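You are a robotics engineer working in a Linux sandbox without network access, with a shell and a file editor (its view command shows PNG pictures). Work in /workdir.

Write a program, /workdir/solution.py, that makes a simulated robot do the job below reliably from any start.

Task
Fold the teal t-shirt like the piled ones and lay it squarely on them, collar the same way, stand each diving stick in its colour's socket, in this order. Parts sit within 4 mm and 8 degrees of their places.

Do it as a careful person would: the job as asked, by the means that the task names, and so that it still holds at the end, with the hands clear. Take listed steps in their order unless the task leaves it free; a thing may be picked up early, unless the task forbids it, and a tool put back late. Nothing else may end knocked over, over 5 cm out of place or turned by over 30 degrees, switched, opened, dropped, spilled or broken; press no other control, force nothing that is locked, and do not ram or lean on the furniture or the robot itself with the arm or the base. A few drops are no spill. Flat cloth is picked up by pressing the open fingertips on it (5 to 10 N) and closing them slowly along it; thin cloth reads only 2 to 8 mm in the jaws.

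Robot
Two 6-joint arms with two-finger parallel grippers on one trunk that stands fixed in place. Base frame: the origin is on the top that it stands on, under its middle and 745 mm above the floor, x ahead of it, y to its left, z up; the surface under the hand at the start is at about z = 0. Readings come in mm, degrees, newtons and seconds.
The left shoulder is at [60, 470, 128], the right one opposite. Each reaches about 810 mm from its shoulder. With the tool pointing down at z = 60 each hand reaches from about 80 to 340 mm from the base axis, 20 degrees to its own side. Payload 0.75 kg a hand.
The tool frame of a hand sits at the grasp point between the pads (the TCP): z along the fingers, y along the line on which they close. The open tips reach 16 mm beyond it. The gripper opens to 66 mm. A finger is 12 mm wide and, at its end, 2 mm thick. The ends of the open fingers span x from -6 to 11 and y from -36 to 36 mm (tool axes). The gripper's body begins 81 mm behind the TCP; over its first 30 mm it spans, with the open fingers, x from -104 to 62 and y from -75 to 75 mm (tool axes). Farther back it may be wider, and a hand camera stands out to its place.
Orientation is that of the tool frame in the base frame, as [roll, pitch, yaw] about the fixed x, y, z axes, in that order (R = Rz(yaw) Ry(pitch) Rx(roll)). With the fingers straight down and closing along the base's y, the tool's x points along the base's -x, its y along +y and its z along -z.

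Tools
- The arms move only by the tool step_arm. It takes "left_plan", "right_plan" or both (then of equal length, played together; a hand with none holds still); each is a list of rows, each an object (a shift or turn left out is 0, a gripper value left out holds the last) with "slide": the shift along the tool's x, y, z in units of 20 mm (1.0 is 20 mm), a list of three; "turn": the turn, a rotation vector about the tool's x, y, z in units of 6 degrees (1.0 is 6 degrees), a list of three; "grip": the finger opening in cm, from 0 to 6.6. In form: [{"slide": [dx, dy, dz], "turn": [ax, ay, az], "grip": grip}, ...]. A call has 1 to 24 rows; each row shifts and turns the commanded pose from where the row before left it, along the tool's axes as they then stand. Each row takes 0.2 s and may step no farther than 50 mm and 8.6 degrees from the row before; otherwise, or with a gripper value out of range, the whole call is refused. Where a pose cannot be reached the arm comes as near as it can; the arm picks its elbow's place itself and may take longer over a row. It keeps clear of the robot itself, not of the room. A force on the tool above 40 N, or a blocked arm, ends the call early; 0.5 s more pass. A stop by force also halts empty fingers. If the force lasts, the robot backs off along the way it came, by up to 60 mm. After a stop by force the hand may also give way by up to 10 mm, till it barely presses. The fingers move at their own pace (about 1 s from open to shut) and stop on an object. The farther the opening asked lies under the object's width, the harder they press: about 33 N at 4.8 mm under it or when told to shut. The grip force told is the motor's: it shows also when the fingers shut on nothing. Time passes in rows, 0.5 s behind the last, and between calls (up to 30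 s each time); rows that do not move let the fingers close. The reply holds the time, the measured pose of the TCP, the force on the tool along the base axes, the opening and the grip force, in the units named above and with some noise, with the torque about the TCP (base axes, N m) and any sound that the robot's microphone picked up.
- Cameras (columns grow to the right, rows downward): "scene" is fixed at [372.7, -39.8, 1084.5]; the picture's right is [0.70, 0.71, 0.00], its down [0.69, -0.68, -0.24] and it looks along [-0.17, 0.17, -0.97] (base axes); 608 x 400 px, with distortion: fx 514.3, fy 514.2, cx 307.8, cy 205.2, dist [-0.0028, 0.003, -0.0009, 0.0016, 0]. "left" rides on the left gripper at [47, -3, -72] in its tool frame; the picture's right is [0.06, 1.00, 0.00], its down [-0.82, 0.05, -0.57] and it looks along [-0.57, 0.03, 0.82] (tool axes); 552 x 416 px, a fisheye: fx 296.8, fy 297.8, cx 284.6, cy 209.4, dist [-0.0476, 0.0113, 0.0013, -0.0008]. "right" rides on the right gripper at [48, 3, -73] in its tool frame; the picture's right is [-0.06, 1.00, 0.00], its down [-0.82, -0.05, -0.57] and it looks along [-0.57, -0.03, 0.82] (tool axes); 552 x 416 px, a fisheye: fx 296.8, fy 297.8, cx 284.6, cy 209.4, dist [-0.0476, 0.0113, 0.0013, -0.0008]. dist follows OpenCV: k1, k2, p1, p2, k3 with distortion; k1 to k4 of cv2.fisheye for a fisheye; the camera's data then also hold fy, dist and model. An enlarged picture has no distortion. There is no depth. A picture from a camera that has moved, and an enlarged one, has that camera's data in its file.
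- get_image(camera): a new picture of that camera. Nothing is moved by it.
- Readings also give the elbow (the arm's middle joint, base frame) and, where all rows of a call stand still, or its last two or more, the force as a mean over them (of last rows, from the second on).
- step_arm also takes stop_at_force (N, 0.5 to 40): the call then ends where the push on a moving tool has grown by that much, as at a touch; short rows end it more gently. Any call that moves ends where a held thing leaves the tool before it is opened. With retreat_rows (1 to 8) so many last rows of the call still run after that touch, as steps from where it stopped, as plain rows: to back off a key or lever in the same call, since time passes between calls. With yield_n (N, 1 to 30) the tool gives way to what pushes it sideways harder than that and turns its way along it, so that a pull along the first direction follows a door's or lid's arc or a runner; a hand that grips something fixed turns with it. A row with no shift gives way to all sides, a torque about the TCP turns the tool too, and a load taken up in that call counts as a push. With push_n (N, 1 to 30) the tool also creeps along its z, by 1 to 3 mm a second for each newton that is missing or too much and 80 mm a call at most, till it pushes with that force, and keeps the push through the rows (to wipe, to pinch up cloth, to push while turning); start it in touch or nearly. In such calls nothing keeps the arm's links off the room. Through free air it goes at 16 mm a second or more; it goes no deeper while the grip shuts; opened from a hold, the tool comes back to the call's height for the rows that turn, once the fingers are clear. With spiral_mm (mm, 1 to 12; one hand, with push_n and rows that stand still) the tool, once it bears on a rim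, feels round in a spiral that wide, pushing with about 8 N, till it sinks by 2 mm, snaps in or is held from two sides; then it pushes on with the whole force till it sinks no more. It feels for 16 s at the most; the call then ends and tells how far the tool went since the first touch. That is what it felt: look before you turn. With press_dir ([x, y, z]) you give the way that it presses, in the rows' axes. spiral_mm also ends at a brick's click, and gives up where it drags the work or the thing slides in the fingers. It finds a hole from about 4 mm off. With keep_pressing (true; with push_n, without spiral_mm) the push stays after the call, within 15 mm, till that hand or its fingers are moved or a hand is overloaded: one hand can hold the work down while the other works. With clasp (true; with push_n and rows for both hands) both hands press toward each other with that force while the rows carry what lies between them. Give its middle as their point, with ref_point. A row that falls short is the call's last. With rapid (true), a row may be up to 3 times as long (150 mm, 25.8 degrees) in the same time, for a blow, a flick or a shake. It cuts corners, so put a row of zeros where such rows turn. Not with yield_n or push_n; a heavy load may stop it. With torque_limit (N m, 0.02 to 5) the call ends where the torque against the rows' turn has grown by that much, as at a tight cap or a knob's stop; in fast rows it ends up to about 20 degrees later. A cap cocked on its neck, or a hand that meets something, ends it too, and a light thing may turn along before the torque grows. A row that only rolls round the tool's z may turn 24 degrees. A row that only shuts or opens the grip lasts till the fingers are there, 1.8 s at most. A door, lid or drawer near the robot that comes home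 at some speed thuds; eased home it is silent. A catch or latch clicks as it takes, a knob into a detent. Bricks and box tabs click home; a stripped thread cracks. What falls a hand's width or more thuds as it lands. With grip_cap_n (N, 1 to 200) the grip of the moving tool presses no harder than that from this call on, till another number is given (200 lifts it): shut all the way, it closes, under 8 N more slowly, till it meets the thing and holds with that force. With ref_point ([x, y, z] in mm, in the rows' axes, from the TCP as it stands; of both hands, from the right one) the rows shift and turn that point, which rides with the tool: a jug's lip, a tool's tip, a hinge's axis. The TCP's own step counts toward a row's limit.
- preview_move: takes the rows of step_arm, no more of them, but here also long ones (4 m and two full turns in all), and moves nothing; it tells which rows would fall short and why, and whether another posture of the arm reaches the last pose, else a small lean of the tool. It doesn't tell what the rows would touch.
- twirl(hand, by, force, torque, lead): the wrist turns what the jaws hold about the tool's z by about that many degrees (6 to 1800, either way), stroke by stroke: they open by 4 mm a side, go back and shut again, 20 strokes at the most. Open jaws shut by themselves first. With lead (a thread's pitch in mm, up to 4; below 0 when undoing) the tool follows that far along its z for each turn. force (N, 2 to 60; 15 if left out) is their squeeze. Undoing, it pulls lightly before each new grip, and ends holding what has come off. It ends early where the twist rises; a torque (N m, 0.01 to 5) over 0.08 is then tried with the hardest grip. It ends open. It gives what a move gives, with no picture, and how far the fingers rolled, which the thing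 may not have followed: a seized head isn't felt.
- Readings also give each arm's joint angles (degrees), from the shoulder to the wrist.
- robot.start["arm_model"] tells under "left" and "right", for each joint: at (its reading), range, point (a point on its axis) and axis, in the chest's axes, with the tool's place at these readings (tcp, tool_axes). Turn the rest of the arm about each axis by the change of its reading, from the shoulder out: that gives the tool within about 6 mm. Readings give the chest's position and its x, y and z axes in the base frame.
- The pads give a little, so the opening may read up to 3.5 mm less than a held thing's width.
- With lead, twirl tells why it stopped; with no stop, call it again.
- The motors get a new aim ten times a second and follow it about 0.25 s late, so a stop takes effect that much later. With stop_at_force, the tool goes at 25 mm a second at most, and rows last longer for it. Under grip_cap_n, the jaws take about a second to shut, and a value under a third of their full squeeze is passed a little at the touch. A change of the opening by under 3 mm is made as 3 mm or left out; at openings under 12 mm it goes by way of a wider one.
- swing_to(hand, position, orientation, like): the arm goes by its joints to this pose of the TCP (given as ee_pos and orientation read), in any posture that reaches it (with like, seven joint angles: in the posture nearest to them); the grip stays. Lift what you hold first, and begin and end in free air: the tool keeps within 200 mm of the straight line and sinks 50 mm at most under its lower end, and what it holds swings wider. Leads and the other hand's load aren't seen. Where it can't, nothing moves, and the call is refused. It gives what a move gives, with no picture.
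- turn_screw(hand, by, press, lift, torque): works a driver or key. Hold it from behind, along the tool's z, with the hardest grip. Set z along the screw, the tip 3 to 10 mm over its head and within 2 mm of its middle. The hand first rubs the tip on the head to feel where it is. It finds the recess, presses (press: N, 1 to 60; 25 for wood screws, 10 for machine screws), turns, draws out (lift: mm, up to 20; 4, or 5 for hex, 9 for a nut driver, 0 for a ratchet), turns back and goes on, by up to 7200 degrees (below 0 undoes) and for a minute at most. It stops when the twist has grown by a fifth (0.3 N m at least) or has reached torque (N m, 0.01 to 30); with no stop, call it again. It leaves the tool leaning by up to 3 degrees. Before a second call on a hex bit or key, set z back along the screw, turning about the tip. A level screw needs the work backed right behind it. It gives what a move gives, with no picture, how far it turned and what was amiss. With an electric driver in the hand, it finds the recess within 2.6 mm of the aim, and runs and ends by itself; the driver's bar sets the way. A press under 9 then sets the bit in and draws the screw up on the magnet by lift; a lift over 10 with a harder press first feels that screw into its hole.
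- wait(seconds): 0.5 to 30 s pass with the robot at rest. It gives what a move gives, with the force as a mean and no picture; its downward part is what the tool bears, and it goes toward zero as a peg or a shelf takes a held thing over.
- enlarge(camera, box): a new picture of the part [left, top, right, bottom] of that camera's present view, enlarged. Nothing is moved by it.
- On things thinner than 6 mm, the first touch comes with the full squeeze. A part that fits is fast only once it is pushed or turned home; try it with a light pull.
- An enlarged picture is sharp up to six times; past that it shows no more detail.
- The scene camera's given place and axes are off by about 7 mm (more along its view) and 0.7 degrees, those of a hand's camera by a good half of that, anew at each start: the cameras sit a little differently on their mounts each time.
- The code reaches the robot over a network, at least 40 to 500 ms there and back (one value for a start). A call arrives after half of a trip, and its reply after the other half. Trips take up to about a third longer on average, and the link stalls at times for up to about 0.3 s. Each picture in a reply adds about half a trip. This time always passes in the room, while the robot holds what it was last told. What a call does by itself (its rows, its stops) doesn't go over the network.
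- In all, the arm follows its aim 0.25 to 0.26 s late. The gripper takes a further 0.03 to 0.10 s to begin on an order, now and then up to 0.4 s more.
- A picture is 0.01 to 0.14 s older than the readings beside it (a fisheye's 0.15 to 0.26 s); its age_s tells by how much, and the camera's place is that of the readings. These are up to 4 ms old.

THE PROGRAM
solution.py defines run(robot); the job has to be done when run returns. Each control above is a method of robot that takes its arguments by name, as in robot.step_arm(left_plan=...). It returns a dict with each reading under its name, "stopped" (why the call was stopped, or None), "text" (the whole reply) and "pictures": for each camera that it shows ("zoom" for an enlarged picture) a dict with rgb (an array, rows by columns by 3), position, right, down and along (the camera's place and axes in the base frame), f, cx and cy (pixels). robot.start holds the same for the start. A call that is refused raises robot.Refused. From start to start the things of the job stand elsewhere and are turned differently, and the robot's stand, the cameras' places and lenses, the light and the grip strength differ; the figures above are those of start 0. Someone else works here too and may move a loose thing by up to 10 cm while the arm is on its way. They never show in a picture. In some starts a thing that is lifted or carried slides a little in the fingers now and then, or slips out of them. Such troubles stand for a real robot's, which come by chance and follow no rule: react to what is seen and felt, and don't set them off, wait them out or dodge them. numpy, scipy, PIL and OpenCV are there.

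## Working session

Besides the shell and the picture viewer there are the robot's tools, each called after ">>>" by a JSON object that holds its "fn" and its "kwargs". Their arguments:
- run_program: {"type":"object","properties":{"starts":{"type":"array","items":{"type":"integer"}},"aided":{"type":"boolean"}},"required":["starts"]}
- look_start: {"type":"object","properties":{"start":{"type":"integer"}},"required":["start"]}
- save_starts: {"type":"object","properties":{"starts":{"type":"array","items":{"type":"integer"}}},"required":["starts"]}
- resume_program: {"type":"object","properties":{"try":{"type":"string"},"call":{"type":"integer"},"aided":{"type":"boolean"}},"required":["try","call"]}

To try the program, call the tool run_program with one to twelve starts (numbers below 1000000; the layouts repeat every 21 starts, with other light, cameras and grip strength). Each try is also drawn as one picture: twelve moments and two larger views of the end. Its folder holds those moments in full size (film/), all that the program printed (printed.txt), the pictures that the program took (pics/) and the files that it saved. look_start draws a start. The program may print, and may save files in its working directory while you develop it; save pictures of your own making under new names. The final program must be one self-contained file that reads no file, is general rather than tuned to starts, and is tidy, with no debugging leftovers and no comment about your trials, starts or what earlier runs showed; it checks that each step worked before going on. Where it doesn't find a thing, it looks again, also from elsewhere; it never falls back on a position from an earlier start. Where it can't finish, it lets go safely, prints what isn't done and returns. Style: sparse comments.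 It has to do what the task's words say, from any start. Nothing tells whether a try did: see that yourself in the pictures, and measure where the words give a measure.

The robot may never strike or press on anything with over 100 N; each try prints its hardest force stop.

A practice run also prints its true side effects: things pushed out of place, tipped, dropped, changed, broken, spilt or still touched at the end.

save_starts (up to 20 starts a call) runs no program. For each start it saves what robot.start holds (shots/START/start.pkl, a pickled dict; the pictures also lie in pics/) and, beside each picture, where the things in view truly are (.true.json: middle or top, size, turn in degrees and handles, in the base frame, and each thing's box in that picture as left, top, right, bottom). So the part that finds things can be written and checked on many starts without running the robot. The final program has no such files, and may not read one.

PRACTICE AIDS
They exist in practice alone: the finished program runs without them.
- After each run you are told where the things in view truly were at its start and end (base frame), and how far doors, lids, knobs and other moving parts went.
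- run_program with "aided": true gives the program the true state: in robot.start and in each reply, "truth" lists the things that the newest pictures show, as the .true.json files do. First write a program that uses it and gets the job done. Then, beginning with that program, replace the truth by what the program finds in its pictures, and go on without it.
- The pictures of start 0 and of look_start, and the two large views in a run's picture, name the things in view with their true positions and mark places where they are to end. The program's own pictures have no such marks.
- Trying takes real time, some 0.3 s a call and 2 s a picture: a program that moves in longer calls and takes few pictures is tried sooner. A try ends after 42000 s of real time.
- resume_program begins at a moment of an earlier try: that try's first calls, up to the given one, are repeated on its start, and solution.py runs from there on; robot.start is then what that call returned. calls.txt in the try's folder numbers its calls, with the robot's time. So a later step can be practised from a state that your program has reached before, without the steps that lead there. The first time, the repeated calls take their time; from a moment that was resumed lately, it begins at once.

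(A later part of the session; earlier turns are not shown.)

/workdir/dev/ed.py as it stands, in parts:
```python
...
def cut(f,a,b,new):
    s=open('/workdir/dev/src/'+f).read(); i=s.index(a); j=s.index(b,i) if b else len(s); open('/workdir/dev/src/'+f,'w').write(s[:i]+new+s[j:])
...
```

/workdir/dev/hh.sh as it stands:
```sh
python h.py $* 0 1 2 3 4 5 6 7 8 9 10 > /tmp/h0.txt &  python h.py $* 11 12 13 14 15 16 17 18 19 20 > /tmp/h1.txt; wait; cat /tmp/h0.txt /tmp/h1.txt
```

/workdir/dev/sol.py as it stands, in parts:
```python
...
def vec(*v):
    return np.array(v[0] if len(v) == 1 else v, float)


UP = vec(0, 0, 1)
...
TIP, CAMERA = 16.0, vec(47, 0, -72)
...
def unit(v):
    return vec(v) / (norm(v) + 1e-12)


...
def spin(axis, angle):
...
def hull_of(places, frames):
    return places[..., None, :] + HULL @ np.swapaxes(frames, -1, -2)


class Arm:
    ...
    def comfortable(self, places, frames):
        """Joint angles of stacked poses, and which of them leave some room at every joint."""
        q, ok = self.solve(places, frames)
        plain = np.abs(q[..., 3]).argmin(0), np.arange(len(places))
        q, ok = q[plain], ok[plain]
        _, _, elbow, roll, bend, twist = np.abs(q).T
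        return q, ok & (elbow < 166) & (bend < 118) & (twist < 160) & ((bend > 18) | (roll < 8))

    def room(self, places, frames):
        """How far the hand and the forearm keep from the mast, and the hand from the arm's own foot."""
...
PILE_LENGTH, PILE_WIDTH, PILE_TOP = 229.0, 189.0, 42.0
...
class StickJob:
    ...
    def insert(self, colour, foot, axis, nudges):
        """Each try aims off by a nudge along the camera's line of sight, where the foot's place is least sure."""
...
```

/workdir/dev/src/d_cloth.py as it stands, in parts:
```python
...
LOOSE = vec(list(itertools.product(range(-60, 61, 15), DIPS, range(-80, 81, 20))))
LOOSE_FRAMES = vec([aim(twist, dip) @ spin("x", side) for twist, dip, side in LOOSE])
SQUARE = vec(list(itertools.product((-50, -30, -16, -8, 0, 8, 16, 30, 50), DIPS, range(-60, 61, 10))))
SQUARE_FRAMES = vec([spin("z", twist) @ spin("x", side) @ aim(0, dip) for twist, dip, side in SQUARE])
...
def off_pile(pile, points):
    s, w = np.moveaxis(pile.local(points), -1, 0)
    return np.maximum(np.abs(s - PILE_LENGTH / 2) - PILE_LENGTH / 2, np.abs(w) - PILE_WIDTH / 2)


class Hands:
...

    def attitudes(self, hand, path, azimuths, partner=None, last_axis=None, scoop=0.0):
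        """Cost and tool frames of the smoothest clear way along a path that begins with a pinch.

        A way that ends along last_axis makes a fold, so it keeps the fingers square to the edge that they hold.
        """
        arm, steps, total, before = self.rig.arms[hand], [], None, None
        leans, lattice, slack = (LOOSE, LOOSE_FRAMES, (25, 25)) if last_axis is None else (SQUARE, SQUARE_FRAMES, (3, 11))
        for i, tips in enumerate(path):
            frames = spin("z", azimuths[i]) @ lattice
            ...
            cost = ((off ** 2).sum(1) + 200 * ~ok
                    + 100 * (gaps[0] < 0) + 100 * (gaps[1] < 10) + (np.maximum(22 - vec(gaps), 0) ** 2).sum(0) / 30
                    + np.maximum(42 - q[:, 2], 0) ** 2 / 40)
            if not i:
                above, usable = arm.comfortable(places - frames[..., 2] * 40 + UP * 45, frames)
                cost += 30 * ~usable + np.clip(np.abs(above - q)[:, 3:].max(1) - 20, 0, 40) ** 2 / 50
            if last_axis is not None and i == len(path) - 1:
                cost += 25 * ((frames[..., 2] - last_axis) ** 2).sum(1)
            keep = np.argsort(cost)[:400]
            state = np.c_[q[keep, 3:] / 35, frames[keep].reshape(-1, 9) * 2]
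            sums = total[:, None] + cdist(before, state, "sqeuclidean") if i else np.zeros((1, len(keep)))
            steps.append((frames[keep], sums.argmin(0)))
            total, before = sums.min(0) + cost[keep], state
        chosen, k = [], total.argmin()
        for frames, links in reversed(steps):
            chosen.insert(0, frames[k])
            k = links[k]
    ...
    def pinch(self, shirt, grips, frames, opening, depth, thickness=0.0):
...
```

View /tmp/a.png

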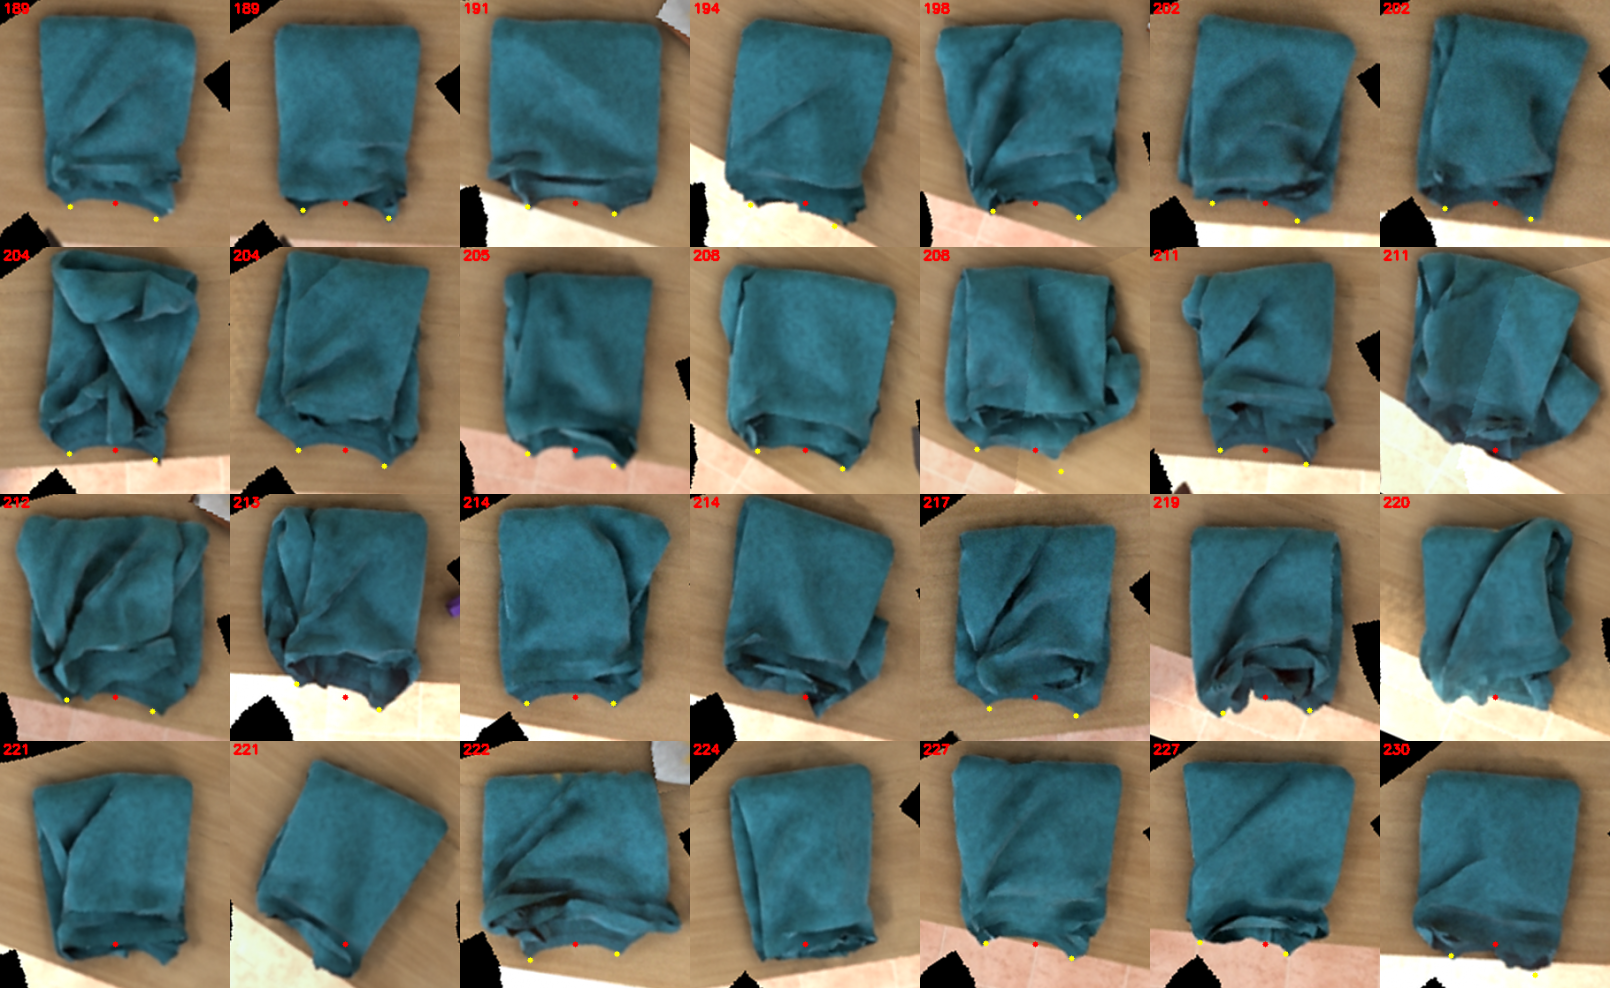

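```bash
cd /workdir/dev; sh hh.sh half; python h.py half v 0 4; for k in 023_start189 024_start214 024_start227 024_start217; do grep -m1 "\] HALF" -A16 ../runs/$k/log.txt | grep -v "plan\|hover" | cut -c1-200; done
```

```text
 0 body   0 cost   79 gap  46 | l far 566 tw0 -16 twmax  16 lean  33 [ 28  40] end  40 fwd  -9/  8 bad 0 low  29 | r far 255 tw0   0 twmax   7 lean -20 [-20 -16] end -16 fwd  -0/-31 bad 0 low  35
 1 body   6 cost   90 gap  21 | l far 634 tw0  -0 twmax   7 lean  20 [ 20  52] end  50 fwd  -0/ 14 bad 0 low  21 | r far 223 tw0  -0 twmax   0 lean -10 [-20 -10] end -20 fwd   0/-19 bad 0 low  40
 2 body   8 cost  359 gap   7 | l far 676 tw0   0 twmax   8 lean  28 [ 28  52] end  50 fwd   0/ 12 bad 0 low   4 | r far 162 tw0   0 twmax   7 lean   0 [-20   0] end -16 fwd   0/-31 bad 0 low  35
 3 body   0 cost   61 gap  33 | l far 609 tw0   0 twmax   0 lean  28 [ 28  46] end  46 fwd   0/ 20 bad 0 low  21 | r far 225 tw0   0 twmax   7 lean -10 [-20 -10] end -16 fwd  -0/-31 bad 0 low  35
 4 body   0 cost   61 gap  57 | l far 579 tw0  -8 twmax   8 lean  34 [ 34  46] end  46 fwd  -4/  7 bad 0 low  29 | r far 248 tw0  -0 twmax   7 lean -20 [-20 -16] end -16 fwd   0/-31 bad 0 low  35
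 5 body  24 cost   35 gap  47 | l far 678 tw0  -0 twmax   0 lean  34 [ 34  34] end  34 fwd   0/-24 bad 0 low  28 | r far 197 tw0  -0 twmax   0 lean -10 [-20 -10] end -20 fwd   0/ -9 bad 0 low  40
 6 body  18 cost  104 gap  34 | l far 718 tw0   0 twmax   0 lean  40 [ 40  52] end  52 fwd   0/  6 bad 0 low  19 | r far 172 tw0   0 twmax   8 lean   0 [-20   0] end -18 fwd   0/-12 bad 0 low  42
 7 body   0 cost   59 gap  45 | l far 603 tw0   0 twmax   0 lean  28 [ 28  46] end  46 fwd   0/ 20 bad 0 low  21 | r far 235 tw0   0 twmax   7 lean -20 [-20 -14] end -14 fwd  -0/-28 bad 0 low  37
 8 body   0 cost   61 gap  57 | l far 579 tw0  -8 twmax   8 lean  34 [ 34  46] end  46 fwd  -4/  7 bad 0 low  29 | r far 248 tw0  -0 twmax   7 lean -20 [-20 -16] end -16 fwd   0/-31 bad 0 low  35
 9 body   9 cost  308 gap  18 | l far 664 tw0   0 twmax   0 lean  28 [ 28  52] end  52 fwd   0/  0 bad 0 low   4 | r far 169 tw0   0 twmax   0 lean  10 [-20  10] end -10 fwd   0/-29 bad 0 low  38
10 body  15 cost  309 gap  24 | l far 702 tw0  -0 twmax   0 lean  34 [ 34  52] end  52 fwd  -0/ -0 bad 0 low  13 | r far 150 tw0  -0 twmax   0 lean   0 [-10   0] end -10 fwd  -0/-20 bad 0 low  42
11 body   0 cost   61 gap  57 | l far 579 tw0  -8 twmax   8 lean  34 [ 34  46] end  46 fwd  -4/  7 bad 0 low  29 | r far 248 tw0  -0 twmax   7 lean -20 [-20 -16] end -16 fwd   0/-31 bad 0 low  35
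12 body  13 cost  357 gap  23 | l far 696 tw0   0 twmax   0 lean  34 [ 34  52] end  52 fwd   0/  6 bad 0 low -13 | r far 165 tw0   8 twmax   8 lean   1 [-20   1] end -10 fwd -10/-20 bad 0 low  36
13 body   0 cost   61 gap  57 | l far 579 tw0  -8 twmax   8 lean  34 [ 34  46] end  46 fwd  -4/  7 bad 0 low  29 | r far 248 tw0  -0 twmax   7 lean -20 [-20 -16] end -16 fwd   0/-31 bad 0 low  35
14 body   0 cost   58 gap  47 | l far 589 tw0   0 twmax   0 lean  28 [ 28  46] end  46 fwd   0/ 14 bad 0 low  25 | r far 241 tw0   0 twmax   7 lean -20 [-20 -14] end -14 fwd  -0/-28 bad 0 low  37
15 body   0 cost   61 gap  57 | l far 579 tw0  -8 twmax   8 lean  34 [ 34  46] end  46 fwd  -4/  7 bad 0 low  29 | r far 248 tw0  -0 twmax   7 lean -20 [-20 -16] end -16 fwd   0/-31 bad 0 low  35
16 body  18 cost  109 gap  49 | l far 728 tw0   0 twmax   0 lean  46 [ 46  52] end  52 fwd   0/ 12 bad 0 low  15 | r far 173 tw0   0 twmax   0 lean   0 [-20   0] end -10 fwd   0/-10 bad 0 low  42
17 body   0 cost  100 gap  26 | l far 572 tw0  16 twmax  16 lean  10 [ 10  35] end  35 fwd  -3/  8 bad 0 low  39 | r far 253 tw0   8 twmax   8 lean -20 [-20 -16] end -16 fwd  -3/-31 bad 0 low  35
18 body  24 cost   64 gap  55 | l far 708 tw0  -0 twmax   0 lean  40 [ 40  40] end  40 fwd   0/-15 bad 0 low  26 | r far 184 tw0   8 twmax   8 lean -10 [-20 -10] end -20 fwd  -1/ -9 bad 0 low  40
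19 body  24 cost   84 gap  45 | l far 719 tw0   0 twmax   0 lean  46 [ 40  46] end  40 fwd   0/ -8 bad 0 low  15 | r far 178 tw0   0 twmax   0 lean   0 [-20   0] end -20 fwd   0/ -9 bad 0 low  42
20 body   0 cost  100 gap  26 | l far 572 tw0  16 twmax  16 lean  10 [ 10  35] end  35 fwd  -3/  8 bad 0 low  39 | r far 253 tw0   8 twmax   8 lean -20 [-20 -16] end -16 fwd  -3/-31 bad 0 low  35
 0 body   0 cost   79 gap  46 
  left far 566 q0  79  33  90  31  30 -50 cam.y 0.8 bad 0 low 29
   twist -16   0  -0  -0   0  -0  -0   0   0   0   0  -0
   lean   33  28  28  28  28  28  28  28  34  34  40  40
   fwd    -9  -9  -9  -0   0  -0  -0   9   8   8   8   8
   low    29  56  87 126 160 172 185 166 151 119  84  38 
  right far 255 q0  73 -13 152  15  23 151 cam.y 0.9 bad 0 low 35
   twist   0   0  -0  -0   0  -0  -0   0   0   0   0   7
   lean  -20 -20 -20 -20 -20 -20 -20 -20 -20 -20 -20 -16
   fwd    -0  -0   0   0  -0   0   0  -0  -0  -9 -19 -31
   low    37  67  98 131 165 177 190 177 165 127  88  35
 4 body   0 cost   61 gap  57 
  left far 579 q0  80  34  88  22  27 -35 cam.y 0.8 bad 0 low 29
   twist  -8  -0   0   0   0   0  -0   0  -0  -0  -0   0
   lean   34  34  34  34  34  34  34  34  34  40  46  46
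   fwd    -4  -0   0   0   0   0  -0   0   8   8   7   7
   low    29  59  90 123 157 169 181 169 151 116  75  29 
  right far 248 q0  69 -14 153  17  24 145 cam.y 0.9 bad 0 low 35
   twist  -0  -0   0   0   0   0  -0   0  -0  -0  -0   7
   lean  -20 -20 -20 -20 -20 -20 -20 -20 -20 -20 -20 -16
   fwd     0   0  -0  -0  -0  -0   0  -0   0  -9 -19 -31
   low    37  67  98 131 165 177 189 177 165 127  88  35
[139 t=229.9 r=2358] HALF [24.9, 16.7] [64.9, -32.0] to [374.1, 382.3] shift -11.4
[144 t=238.8 r=2389]    want left [106.5, -106.5, 8.5] at [105.5, -106.0, 8.6]
[145 t=241.4 r=2453] shut l:[109, -113, 5] F[0, 5, 8] w5.0 g7.8 
[145 t=241.4 r=2453]    want right [96.3, -205.3, 7.2] at [99.3, -203.4, 8.1]
[146 t=243.8 r=2553] shut r:[99, -202, 5] F[4, 0, 11] w4.2 g7.9 
[147 t=247.8 r=2697] carried l:[446, -115, 17] F[-13, 16, 2] w4.2 g5.1 r:[457, -213, 21] F[-14, -6, 0] w3.6 g5.0 
[148 t=248.6 r=2720]    goal [455.3, -114.9, 24.0] [464.4, -211.7, 24.0] off [-0.3, -0.8, -3.8] [-1.3, 0.1, -0.7]
[149 t=249.7 r=2753]    nudged left [489.6, -106.0, 32.9] [489.6, -106.0, 32.9] 8.0
[153 t=258.5 r=2805] survey right 1 area 33076 cut 0
[153 t=258.5 r=2805]    TRUE [[486, -164, 13], [469, -164, 24], [448, -142, 9], [419, -133, 11]] [511.0, -156.0, 2.0] {'top_z': 49.0, 'lies_open': 0.22}
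[153 t=258.5 r=2805]   follow [438.3, 8.2] -5.6 2.9262047
[153 t=258.5 r=2805]   sides [(91, -82), (89, -76), (84, -70), (82, -67)] s 220.3 438.7
[158 t=264.4 r=2819] survey left 2 area 36672 cut 0
[139 t=235.9 r=4676] HALF [24.5, 15.7] [26.4, -73.3] to [374.5, 383.3] shift 17.3
[144 t=246.4 r=4709]    want left [115.0, -113.0, 5.1] at [119.1, -116.0, 9.6]
[145 t=248.8 r=4786] shut l:[123, -117, 6] F[2, 0, 10] w6.5 g3.8 
[145 t=248.8 r=4786]    want right [112.0, -212.0, 5.1] at [112.8, -209.4, 7.9]
[146 t=251.3 r=4889] shut r:[114, -207, 5] F[3, -2, 17] w3.5 g29.1 
[147 t=255.7 r=5121] carried l:[453, -81, 15] F[-17, 16, 0] w2.4 g28.9 r:[472, -183, 16] F[-18, -8, 1] w3.5 g28.9 
[148 t=256.5 r=5157]    goal [465.5, -79.6, 24.0] [478.6, -178.8, 24.0] off [-1.4, 0.1, -1.2] [-0.9, -0.6, -2.3]
[149 t=257.6 r=5191]    nudged left [500.6, -66.9, 36.3] [500.6, -66.9, 36.3] 8.0
[149 t=257.6 r=5191]    nudged left [502.0, -51.1, 80.5] [502.0, -51.1, 80.5] 8.0
[149 t=257.6 r=5191]    nudged left [503.8, -32.0, 160.0] [503.8, -32.0, 160.0] 8.0
[149 t=257.6 r=5191]    nudged right [529.5, -185.2, 84.4] [529.5, -185.2, 84.4] 8.0
[149 t=257.6 r=5191]    nudged right [541.7, -192.2, 160.0] [541.7, -192.2, 160.0] 20.0
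[153 t=267.7 r=5260] survey right 1 area 35536 cut 0
[144 t=237.4 r=4541] HALF [13.2, 9.3] [61.5, -32.5] to [385.8, 389.7] shift -9.8
[149 t=247.2 r=4575]    want left [91.6, -104.0, 7.2] at [91.6, -106.6, 10.3]
[150 t=249.6 r=4648] shut l:[96, -109, 1] F[-2, 9, 8] w4.4 g4.5 
[151 t=250.6 r=4681] shut anew l:[96, -109, 1] F[-1, 7, 8] w4.4 g4.5 
[152 t=251.7 r=4714] shut anew l:[96, -110, 1] F[-3, 11, 9] w4.4 g3.9 
[152 t=251.7 r=4714]    want right [94.8, -200.0, 5.1] at [96.1, -200.5, 8.8]
[153 t=254.6 r=4844] shut r:[96, -195, 2] F[1, -1, 13] w4.2 g8.2 
[154 t=259.3 r=5088] carried l:[454, -82, 13] F[-14, 14, 2] w2.6 g33.1 r:[469, -178, 17] F[-14, -7, 2] w3.9 g7.4 
[155 t=260.2 r=5125]    goal [463.5, -84.7, 24.0] [475.0, -178.1, 24.0] off [0.3, 0.7, -1.9] [0.9, -0.3, -0.8]
[156 t=267.1 r=5341]    nudged right [529.2, -187.9, 85.1] [529.2, -187.9, 85.1] 8.0
[156 t=267.1 r=5341]    nudged right [541.0, -195.8, 160.0] [541.0, -195.8, 160.0] 16.0
[160 t=277.3 r=5412] survey right 1 area 34876 cut 0
[160 t=277.3 r=5412]    TRUE [[467, -115, 10], [477, -111, 8], [439, -130, 15], [390, -76, 18]] [508.0, -117.0, 2.0] {'top_z': 42.0, 'lies_open': 0.23}
[140 t=248.1 r=4966] HALF [19.8, 23.9] [69.4, -27.2] to [379.2, 375.1] shift -15.8
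[145 t=258.6 r=5023]    want left [132.0, -156.0, 7.8] at [133.7, -159.3, 12.6]
[146 t=261.1 r=5131] shut l:[134, -160, 1] F[0, -2, 8] w5.3 g4.3 
[147 t=262.2 r=5170] shut anew l:[134, -161, 1] F[1, -1, 9] w5.3 g4.4 
[148 t=263.4 r=5203] shut anew l:[134, -161, 1] F[1, -2, 8] w5.3 g4.3 
[148 t=263.4 r=5203]    want right [126.2, -252.8, 3.6] at [128.9, -249.5, 6.7]
[149 t=265.9 r=5287] shut r:[129, -250, 6] F[2, -3, 16] w4.6 g8.0 
[150 t=270.6 r=5456] carried l:[472, -175, 12] F[-13, 18, 4] w2.0 g32.9 r:[469, -275, 18] F[-16, -4, 2] w4.0 g5.4 
[151 t=271.6 r=5495]    goal [481.8, -175.5, 24.0] [475.9, -272.0, 24.0] off [2.1, 1.7, -4.5] [-0.7, 1.0, -0.9]
[152 t=273.5 r=5564]    nudged left [512.5, -164.6, 29.3] [506.7, -156.5, 29.3] 12.0
[152 t=273.5 r=5564]    nudged right [550.0, -298.1, 160.0] [550.0, -298.1, 160.0] 20.0
[156 t=283.1 r=5644] survey right 1 area 33380 cut 0
[156 t=283.1 r=5644]    TRUE [[496, -229, 3], [496, -231, 10], [403, -256, 14], [428, -225, 8]] [520.0, -225.0, 2.0] {'top_z': 51.0, 'lies_open': 0.24}
```

```bash
cd /workdir/dev; cat > /tmp/e1.py <<'E'
import sys; sys.path.insert(0,'/workdir/dev')
from ed import *
cut(D,'    def attitudes(','            keep = np.argsort','''    def attitudes(self, hand, path, azimuths, partner=None, manner=None, first=None):
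        """Cost and tool frames of the smoothest clear way along a path that begins with a pinch.

        With a manner (the sideways lean at the pinch and at the end) the fingers keep square to the edge they hold.
        """
        arm, steps, total, before = self.rig.arms[hand], [], None, None
        leans, lattice = (SQUARE, SQUARE_FRAMES) if manner else (LOOSE, LOOSE_FRAMES)
        scoop, trail = manner or (0, 0)
        for i, tips in enumerate(path):
            frames = spin("z", azimuths[i]) @ lattice
            places = tips - frames[..., 2] * TIP
            q, ok = arm.comfortable(places, frames)
            hull = hull_of(places, frames)
            gaps = [arm.room(places, frames) - 8, (hull[..., 2] - PILE_TOP * (off_pile(self.pile, hull) < 12)).min(1)]
            if partner is not None:
                gaps.append((((tips + partner[i]) / 2 - hull) @ unit(partner[i] - tips)).min(1) * 1.5 + 6)
            side, slack = (scoop, 1 + abs(scoop) / 10) if not i else (trail, 12) if manner and i == len(path) - 1 else (0, 40)
            cost = ((((leans - (0, 90, side)) / (25, 45, slack)) ** 2).sum(1) + 200 * ~ok
                    + 100 * (gaps[0] < 0) + 100 * (gaps[1] < 10) + (np.maximum(22 - vec(gaps), 0) ** 2).sum(0) / 30
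                    + np.maximum(42 - q[:, 2], 0) ** 2 / 40 + (np.abs(q[:, 4]) < 18) * (np.abs(q[:, 5]) > 75) * (6 if i else 30))
            if manner:
                cost += np.minimum(leans[:, 0] ** 2 / 9, 40) / (10 if i else 1)
            if not i:
                above, usable = arm.comfortable(places - frames[..., 2] * 40 + UP * 45, frames)
                cost += 30 * ~usable + np.clip(np.abs(above - q)[:, 3:].max(1) - 20, 0, 40) ** 2 / 50
                cost += 0 if first is None else 1e4 * ((frames - first) ** 2).sum((1, 2))
''')
E
python /tmp/e1.py; sed -n 34,110p src/d_cloth.py | grep -n "keep = " ; grep -n "transport(" src/e_shirt.py
```

```text
33:            keep = np.argsort(cost)[:400]
181:        self.hands.transport(shirt, {"left": (head, across), "right": (tail, across)},
203:        self.hands.transport(self.shirt, {"left": (hem[0], along), "right": (hem[1], along)},
218:        self.hands.transport(shirt, {"right": (hem[0], heading(outward) + 90)}, [way], 30, 12, 30)
313:        self.hands.transport(self.shirt, {"right": (edge, body.angle - side * 90)}, [arc], THIN_PINCH, depth, 28, True)
383:            self.hands.transport(self.shirt, {"right": (edge, body.angle)}, [way], 36, 16, 25)
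396:        self.hands.transport(self.shirt, grips, [arc], HEM_PINCH, depth, 35, True)
422:        self.hands.transport(self.shirt, grips, ways[np.argmin(costs)], THICK_PINCH, depth, 30, True, SCOOP)
```

```bash
cd /workdir/dev; grep -n -i "variant\|getcwd" src_023/*.py | cut -c1-220 | head; sed -n 60,131p src/b_marks.py
```

```text
src_023/e_shirt.py:138:        if depth == 12 and int(os.getcwd().split('start')[-1]) % 21 in (0, 3): hand = 'left'  #D
src_023/e_shirt.py:441:            V.update(VARIANTS[(int(os.getcwd().split('start')[-1]) + 7 * attempt) % 8]); self.rig.log('ATTEMPT', attempt, V); self.rig.relaid = 3 * attempt  #D
src_023/z_main.py:34:VARIANTS = [dict(line=n, sleeve=z, back=b) for n, z, b in ((68, 80, -20), (62, 74, -20), (68, 74, -35), (62, 80, -35), (68, 68, -20), (62, 68, -35), (62, 80, 0), (68, 74, -20))]  #D
    guess = vec([np.median([marks[n] for marks in seen if n in marks], 0) for n in names])
    data = [(view, [names.index(n) for n in marks], view.pixels(list(marks.values())),
             vec([0.5 if n[0] == "socket" else 1 for n in marks])[:, None]) for view, marks in zip(views, seen) if marks]
    spread = np.tile(vec(1.0, 0.7, 1.0, 2.5, 1.5, 2.0, 2.0, 2.0, 2.0, 0.3, 0.3, 0.3), 2)
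    freedom = vec([[40, 40, 3 if n[0] == "socket" else 0.4] for n in names])

    def unpack(x):
        return dict(zip(arms, (x[:24] * spread).reshape(2, 12))), guess + x[24:].reshape(-1, 3) * freedom

    def misses(x):
        errors, points = unpack(x)
        pixels = np.concatenate([((view.pixels(points[i], view.pose(errors[view.arm.name])) - uv) * weight).ravel()
                                 for view, i, uv, weight in data]) / 0.6
        return np.r_[np.sign(pixels) * np.sqrt(4 * np.log1p(pixels ** 2 / 4)), x]

    x = np.r_[np.concatenate([arm.error for arm in arms.values()]) / spread, np.zeros(guess.size)]
    r = least_squares(misses, x, max_nfev=40)  #D
    x = r.x  #D
    x = least_squares(misses, x, max_nfev=40).x  #F
    errors, points = unpack(x)
    for name, arm in arms.items():
        arm.error = errors[name]
    adjust.fit, adjust.spread = r, spread  #D
    counts = {h: sum(len(i) for view, i, _, _ in data if view.arm.name == h) for h in arms}
    return dict(zip(names, points)), counts


def park(rig, hand):
    arm = rig.arms[hand]
    place = arm.shoulder * [1, 1, 0] + vec(170, 130 * np.sign(arm.shoulder[1]), 280)
    return place, aim(arm.toward(place), 90), 66


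def look_at(rig, hand, target, distance, swing=0.0, slant=0.0, roll=0.0, lowest=150):
    """Picture of a target, from as near the asked viewpoint as the arm gets; None if there is none."""
    arm = rig.arms[hand]
    for more, farther in sorted(itertools.product(range(0, 45, 5), range(-90, 200, 30)),
                                key=lambda o: o[0] + abs(o[1]) / 4):
        pose = viewing_pose(arm, target, distance + farther, swing, slant + more, roll)
        if pose[0][2] > lowest and arm.easy(pose):
            rig.move(**{hand: (*pose, 66)}, rest=1)
            return rig.look(hand)
    return None


def calibrate(rig):
    """The joints read some degrees off: find by how much from pictures taken in different postures."""
    rig.move(right=park(rig, "right"))
    views, marks = [], {}
    for spot in ((380, 320, 0), (400, 120, 0), (300, 480, 0), (300, 200, 0)):
        views.append(look_at(rig, "left", spot, 380, slant=10))
        marks.update(sightings(views[-1], 0.15))
        if len(marks) >= 10:
            break
    if len(marks) < 3:
        raise Trouble("the diving sticks and their stand were not found")
    middle = at(np.mean(list(marks.values()), 0), 10)
    for viewpoint in ((330, 0, 10, -70), (300, -60, 35, -20), (250, 0, 40, 0), (300, 60, 35, 20),
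                      (330, 0, 10, 70), (330, 0, 0, 140)):
        views.append(look_at(rig, "left", middle, *viewpoint))
    rig.move(left=park(rig, "left"))
    for viewpoint in ((700, 0, 55, 0), (480, -20, 50, -40), (420, 0, 40, 0), (360, 0, 50, 0), (480, 20, 50, 40),
                      (430, 0, 45, 90), (600, 0, 50, 60)):
        views.append(look_at(rig, "right", middle, *viewpoint))
    views = [view for view in views if view is not None]
    for slack in (0.2, 0.08):
        marks, counts = adjust(rig.arms, views, slack)
    rig.log('calibrated', counts, *[a.error for a in rig.arms.values()], 'res', np.median(np.abs(adjust.fit.fun[:-60])))  #D
    if rig.truth:  #D
        SOCK = {'purple': (-50, -25), 'green': (-50, 25), 'pink': (0, -25), 'yellow': (0, 25), 'blue': (50, -25), 'red': (50, 25)}  #D
        rig.log('  mark errors', [(p - (rig.truth[n[1] + ' diving stick']['centre'] if n[0] == 'stick' else vec(rig.truth['diving stick stand']['centre']) + [*SOCK[n[1]], 4])).round(0).astype(int).tolist() for n, p in marks.items()])  #D
    return marks
```

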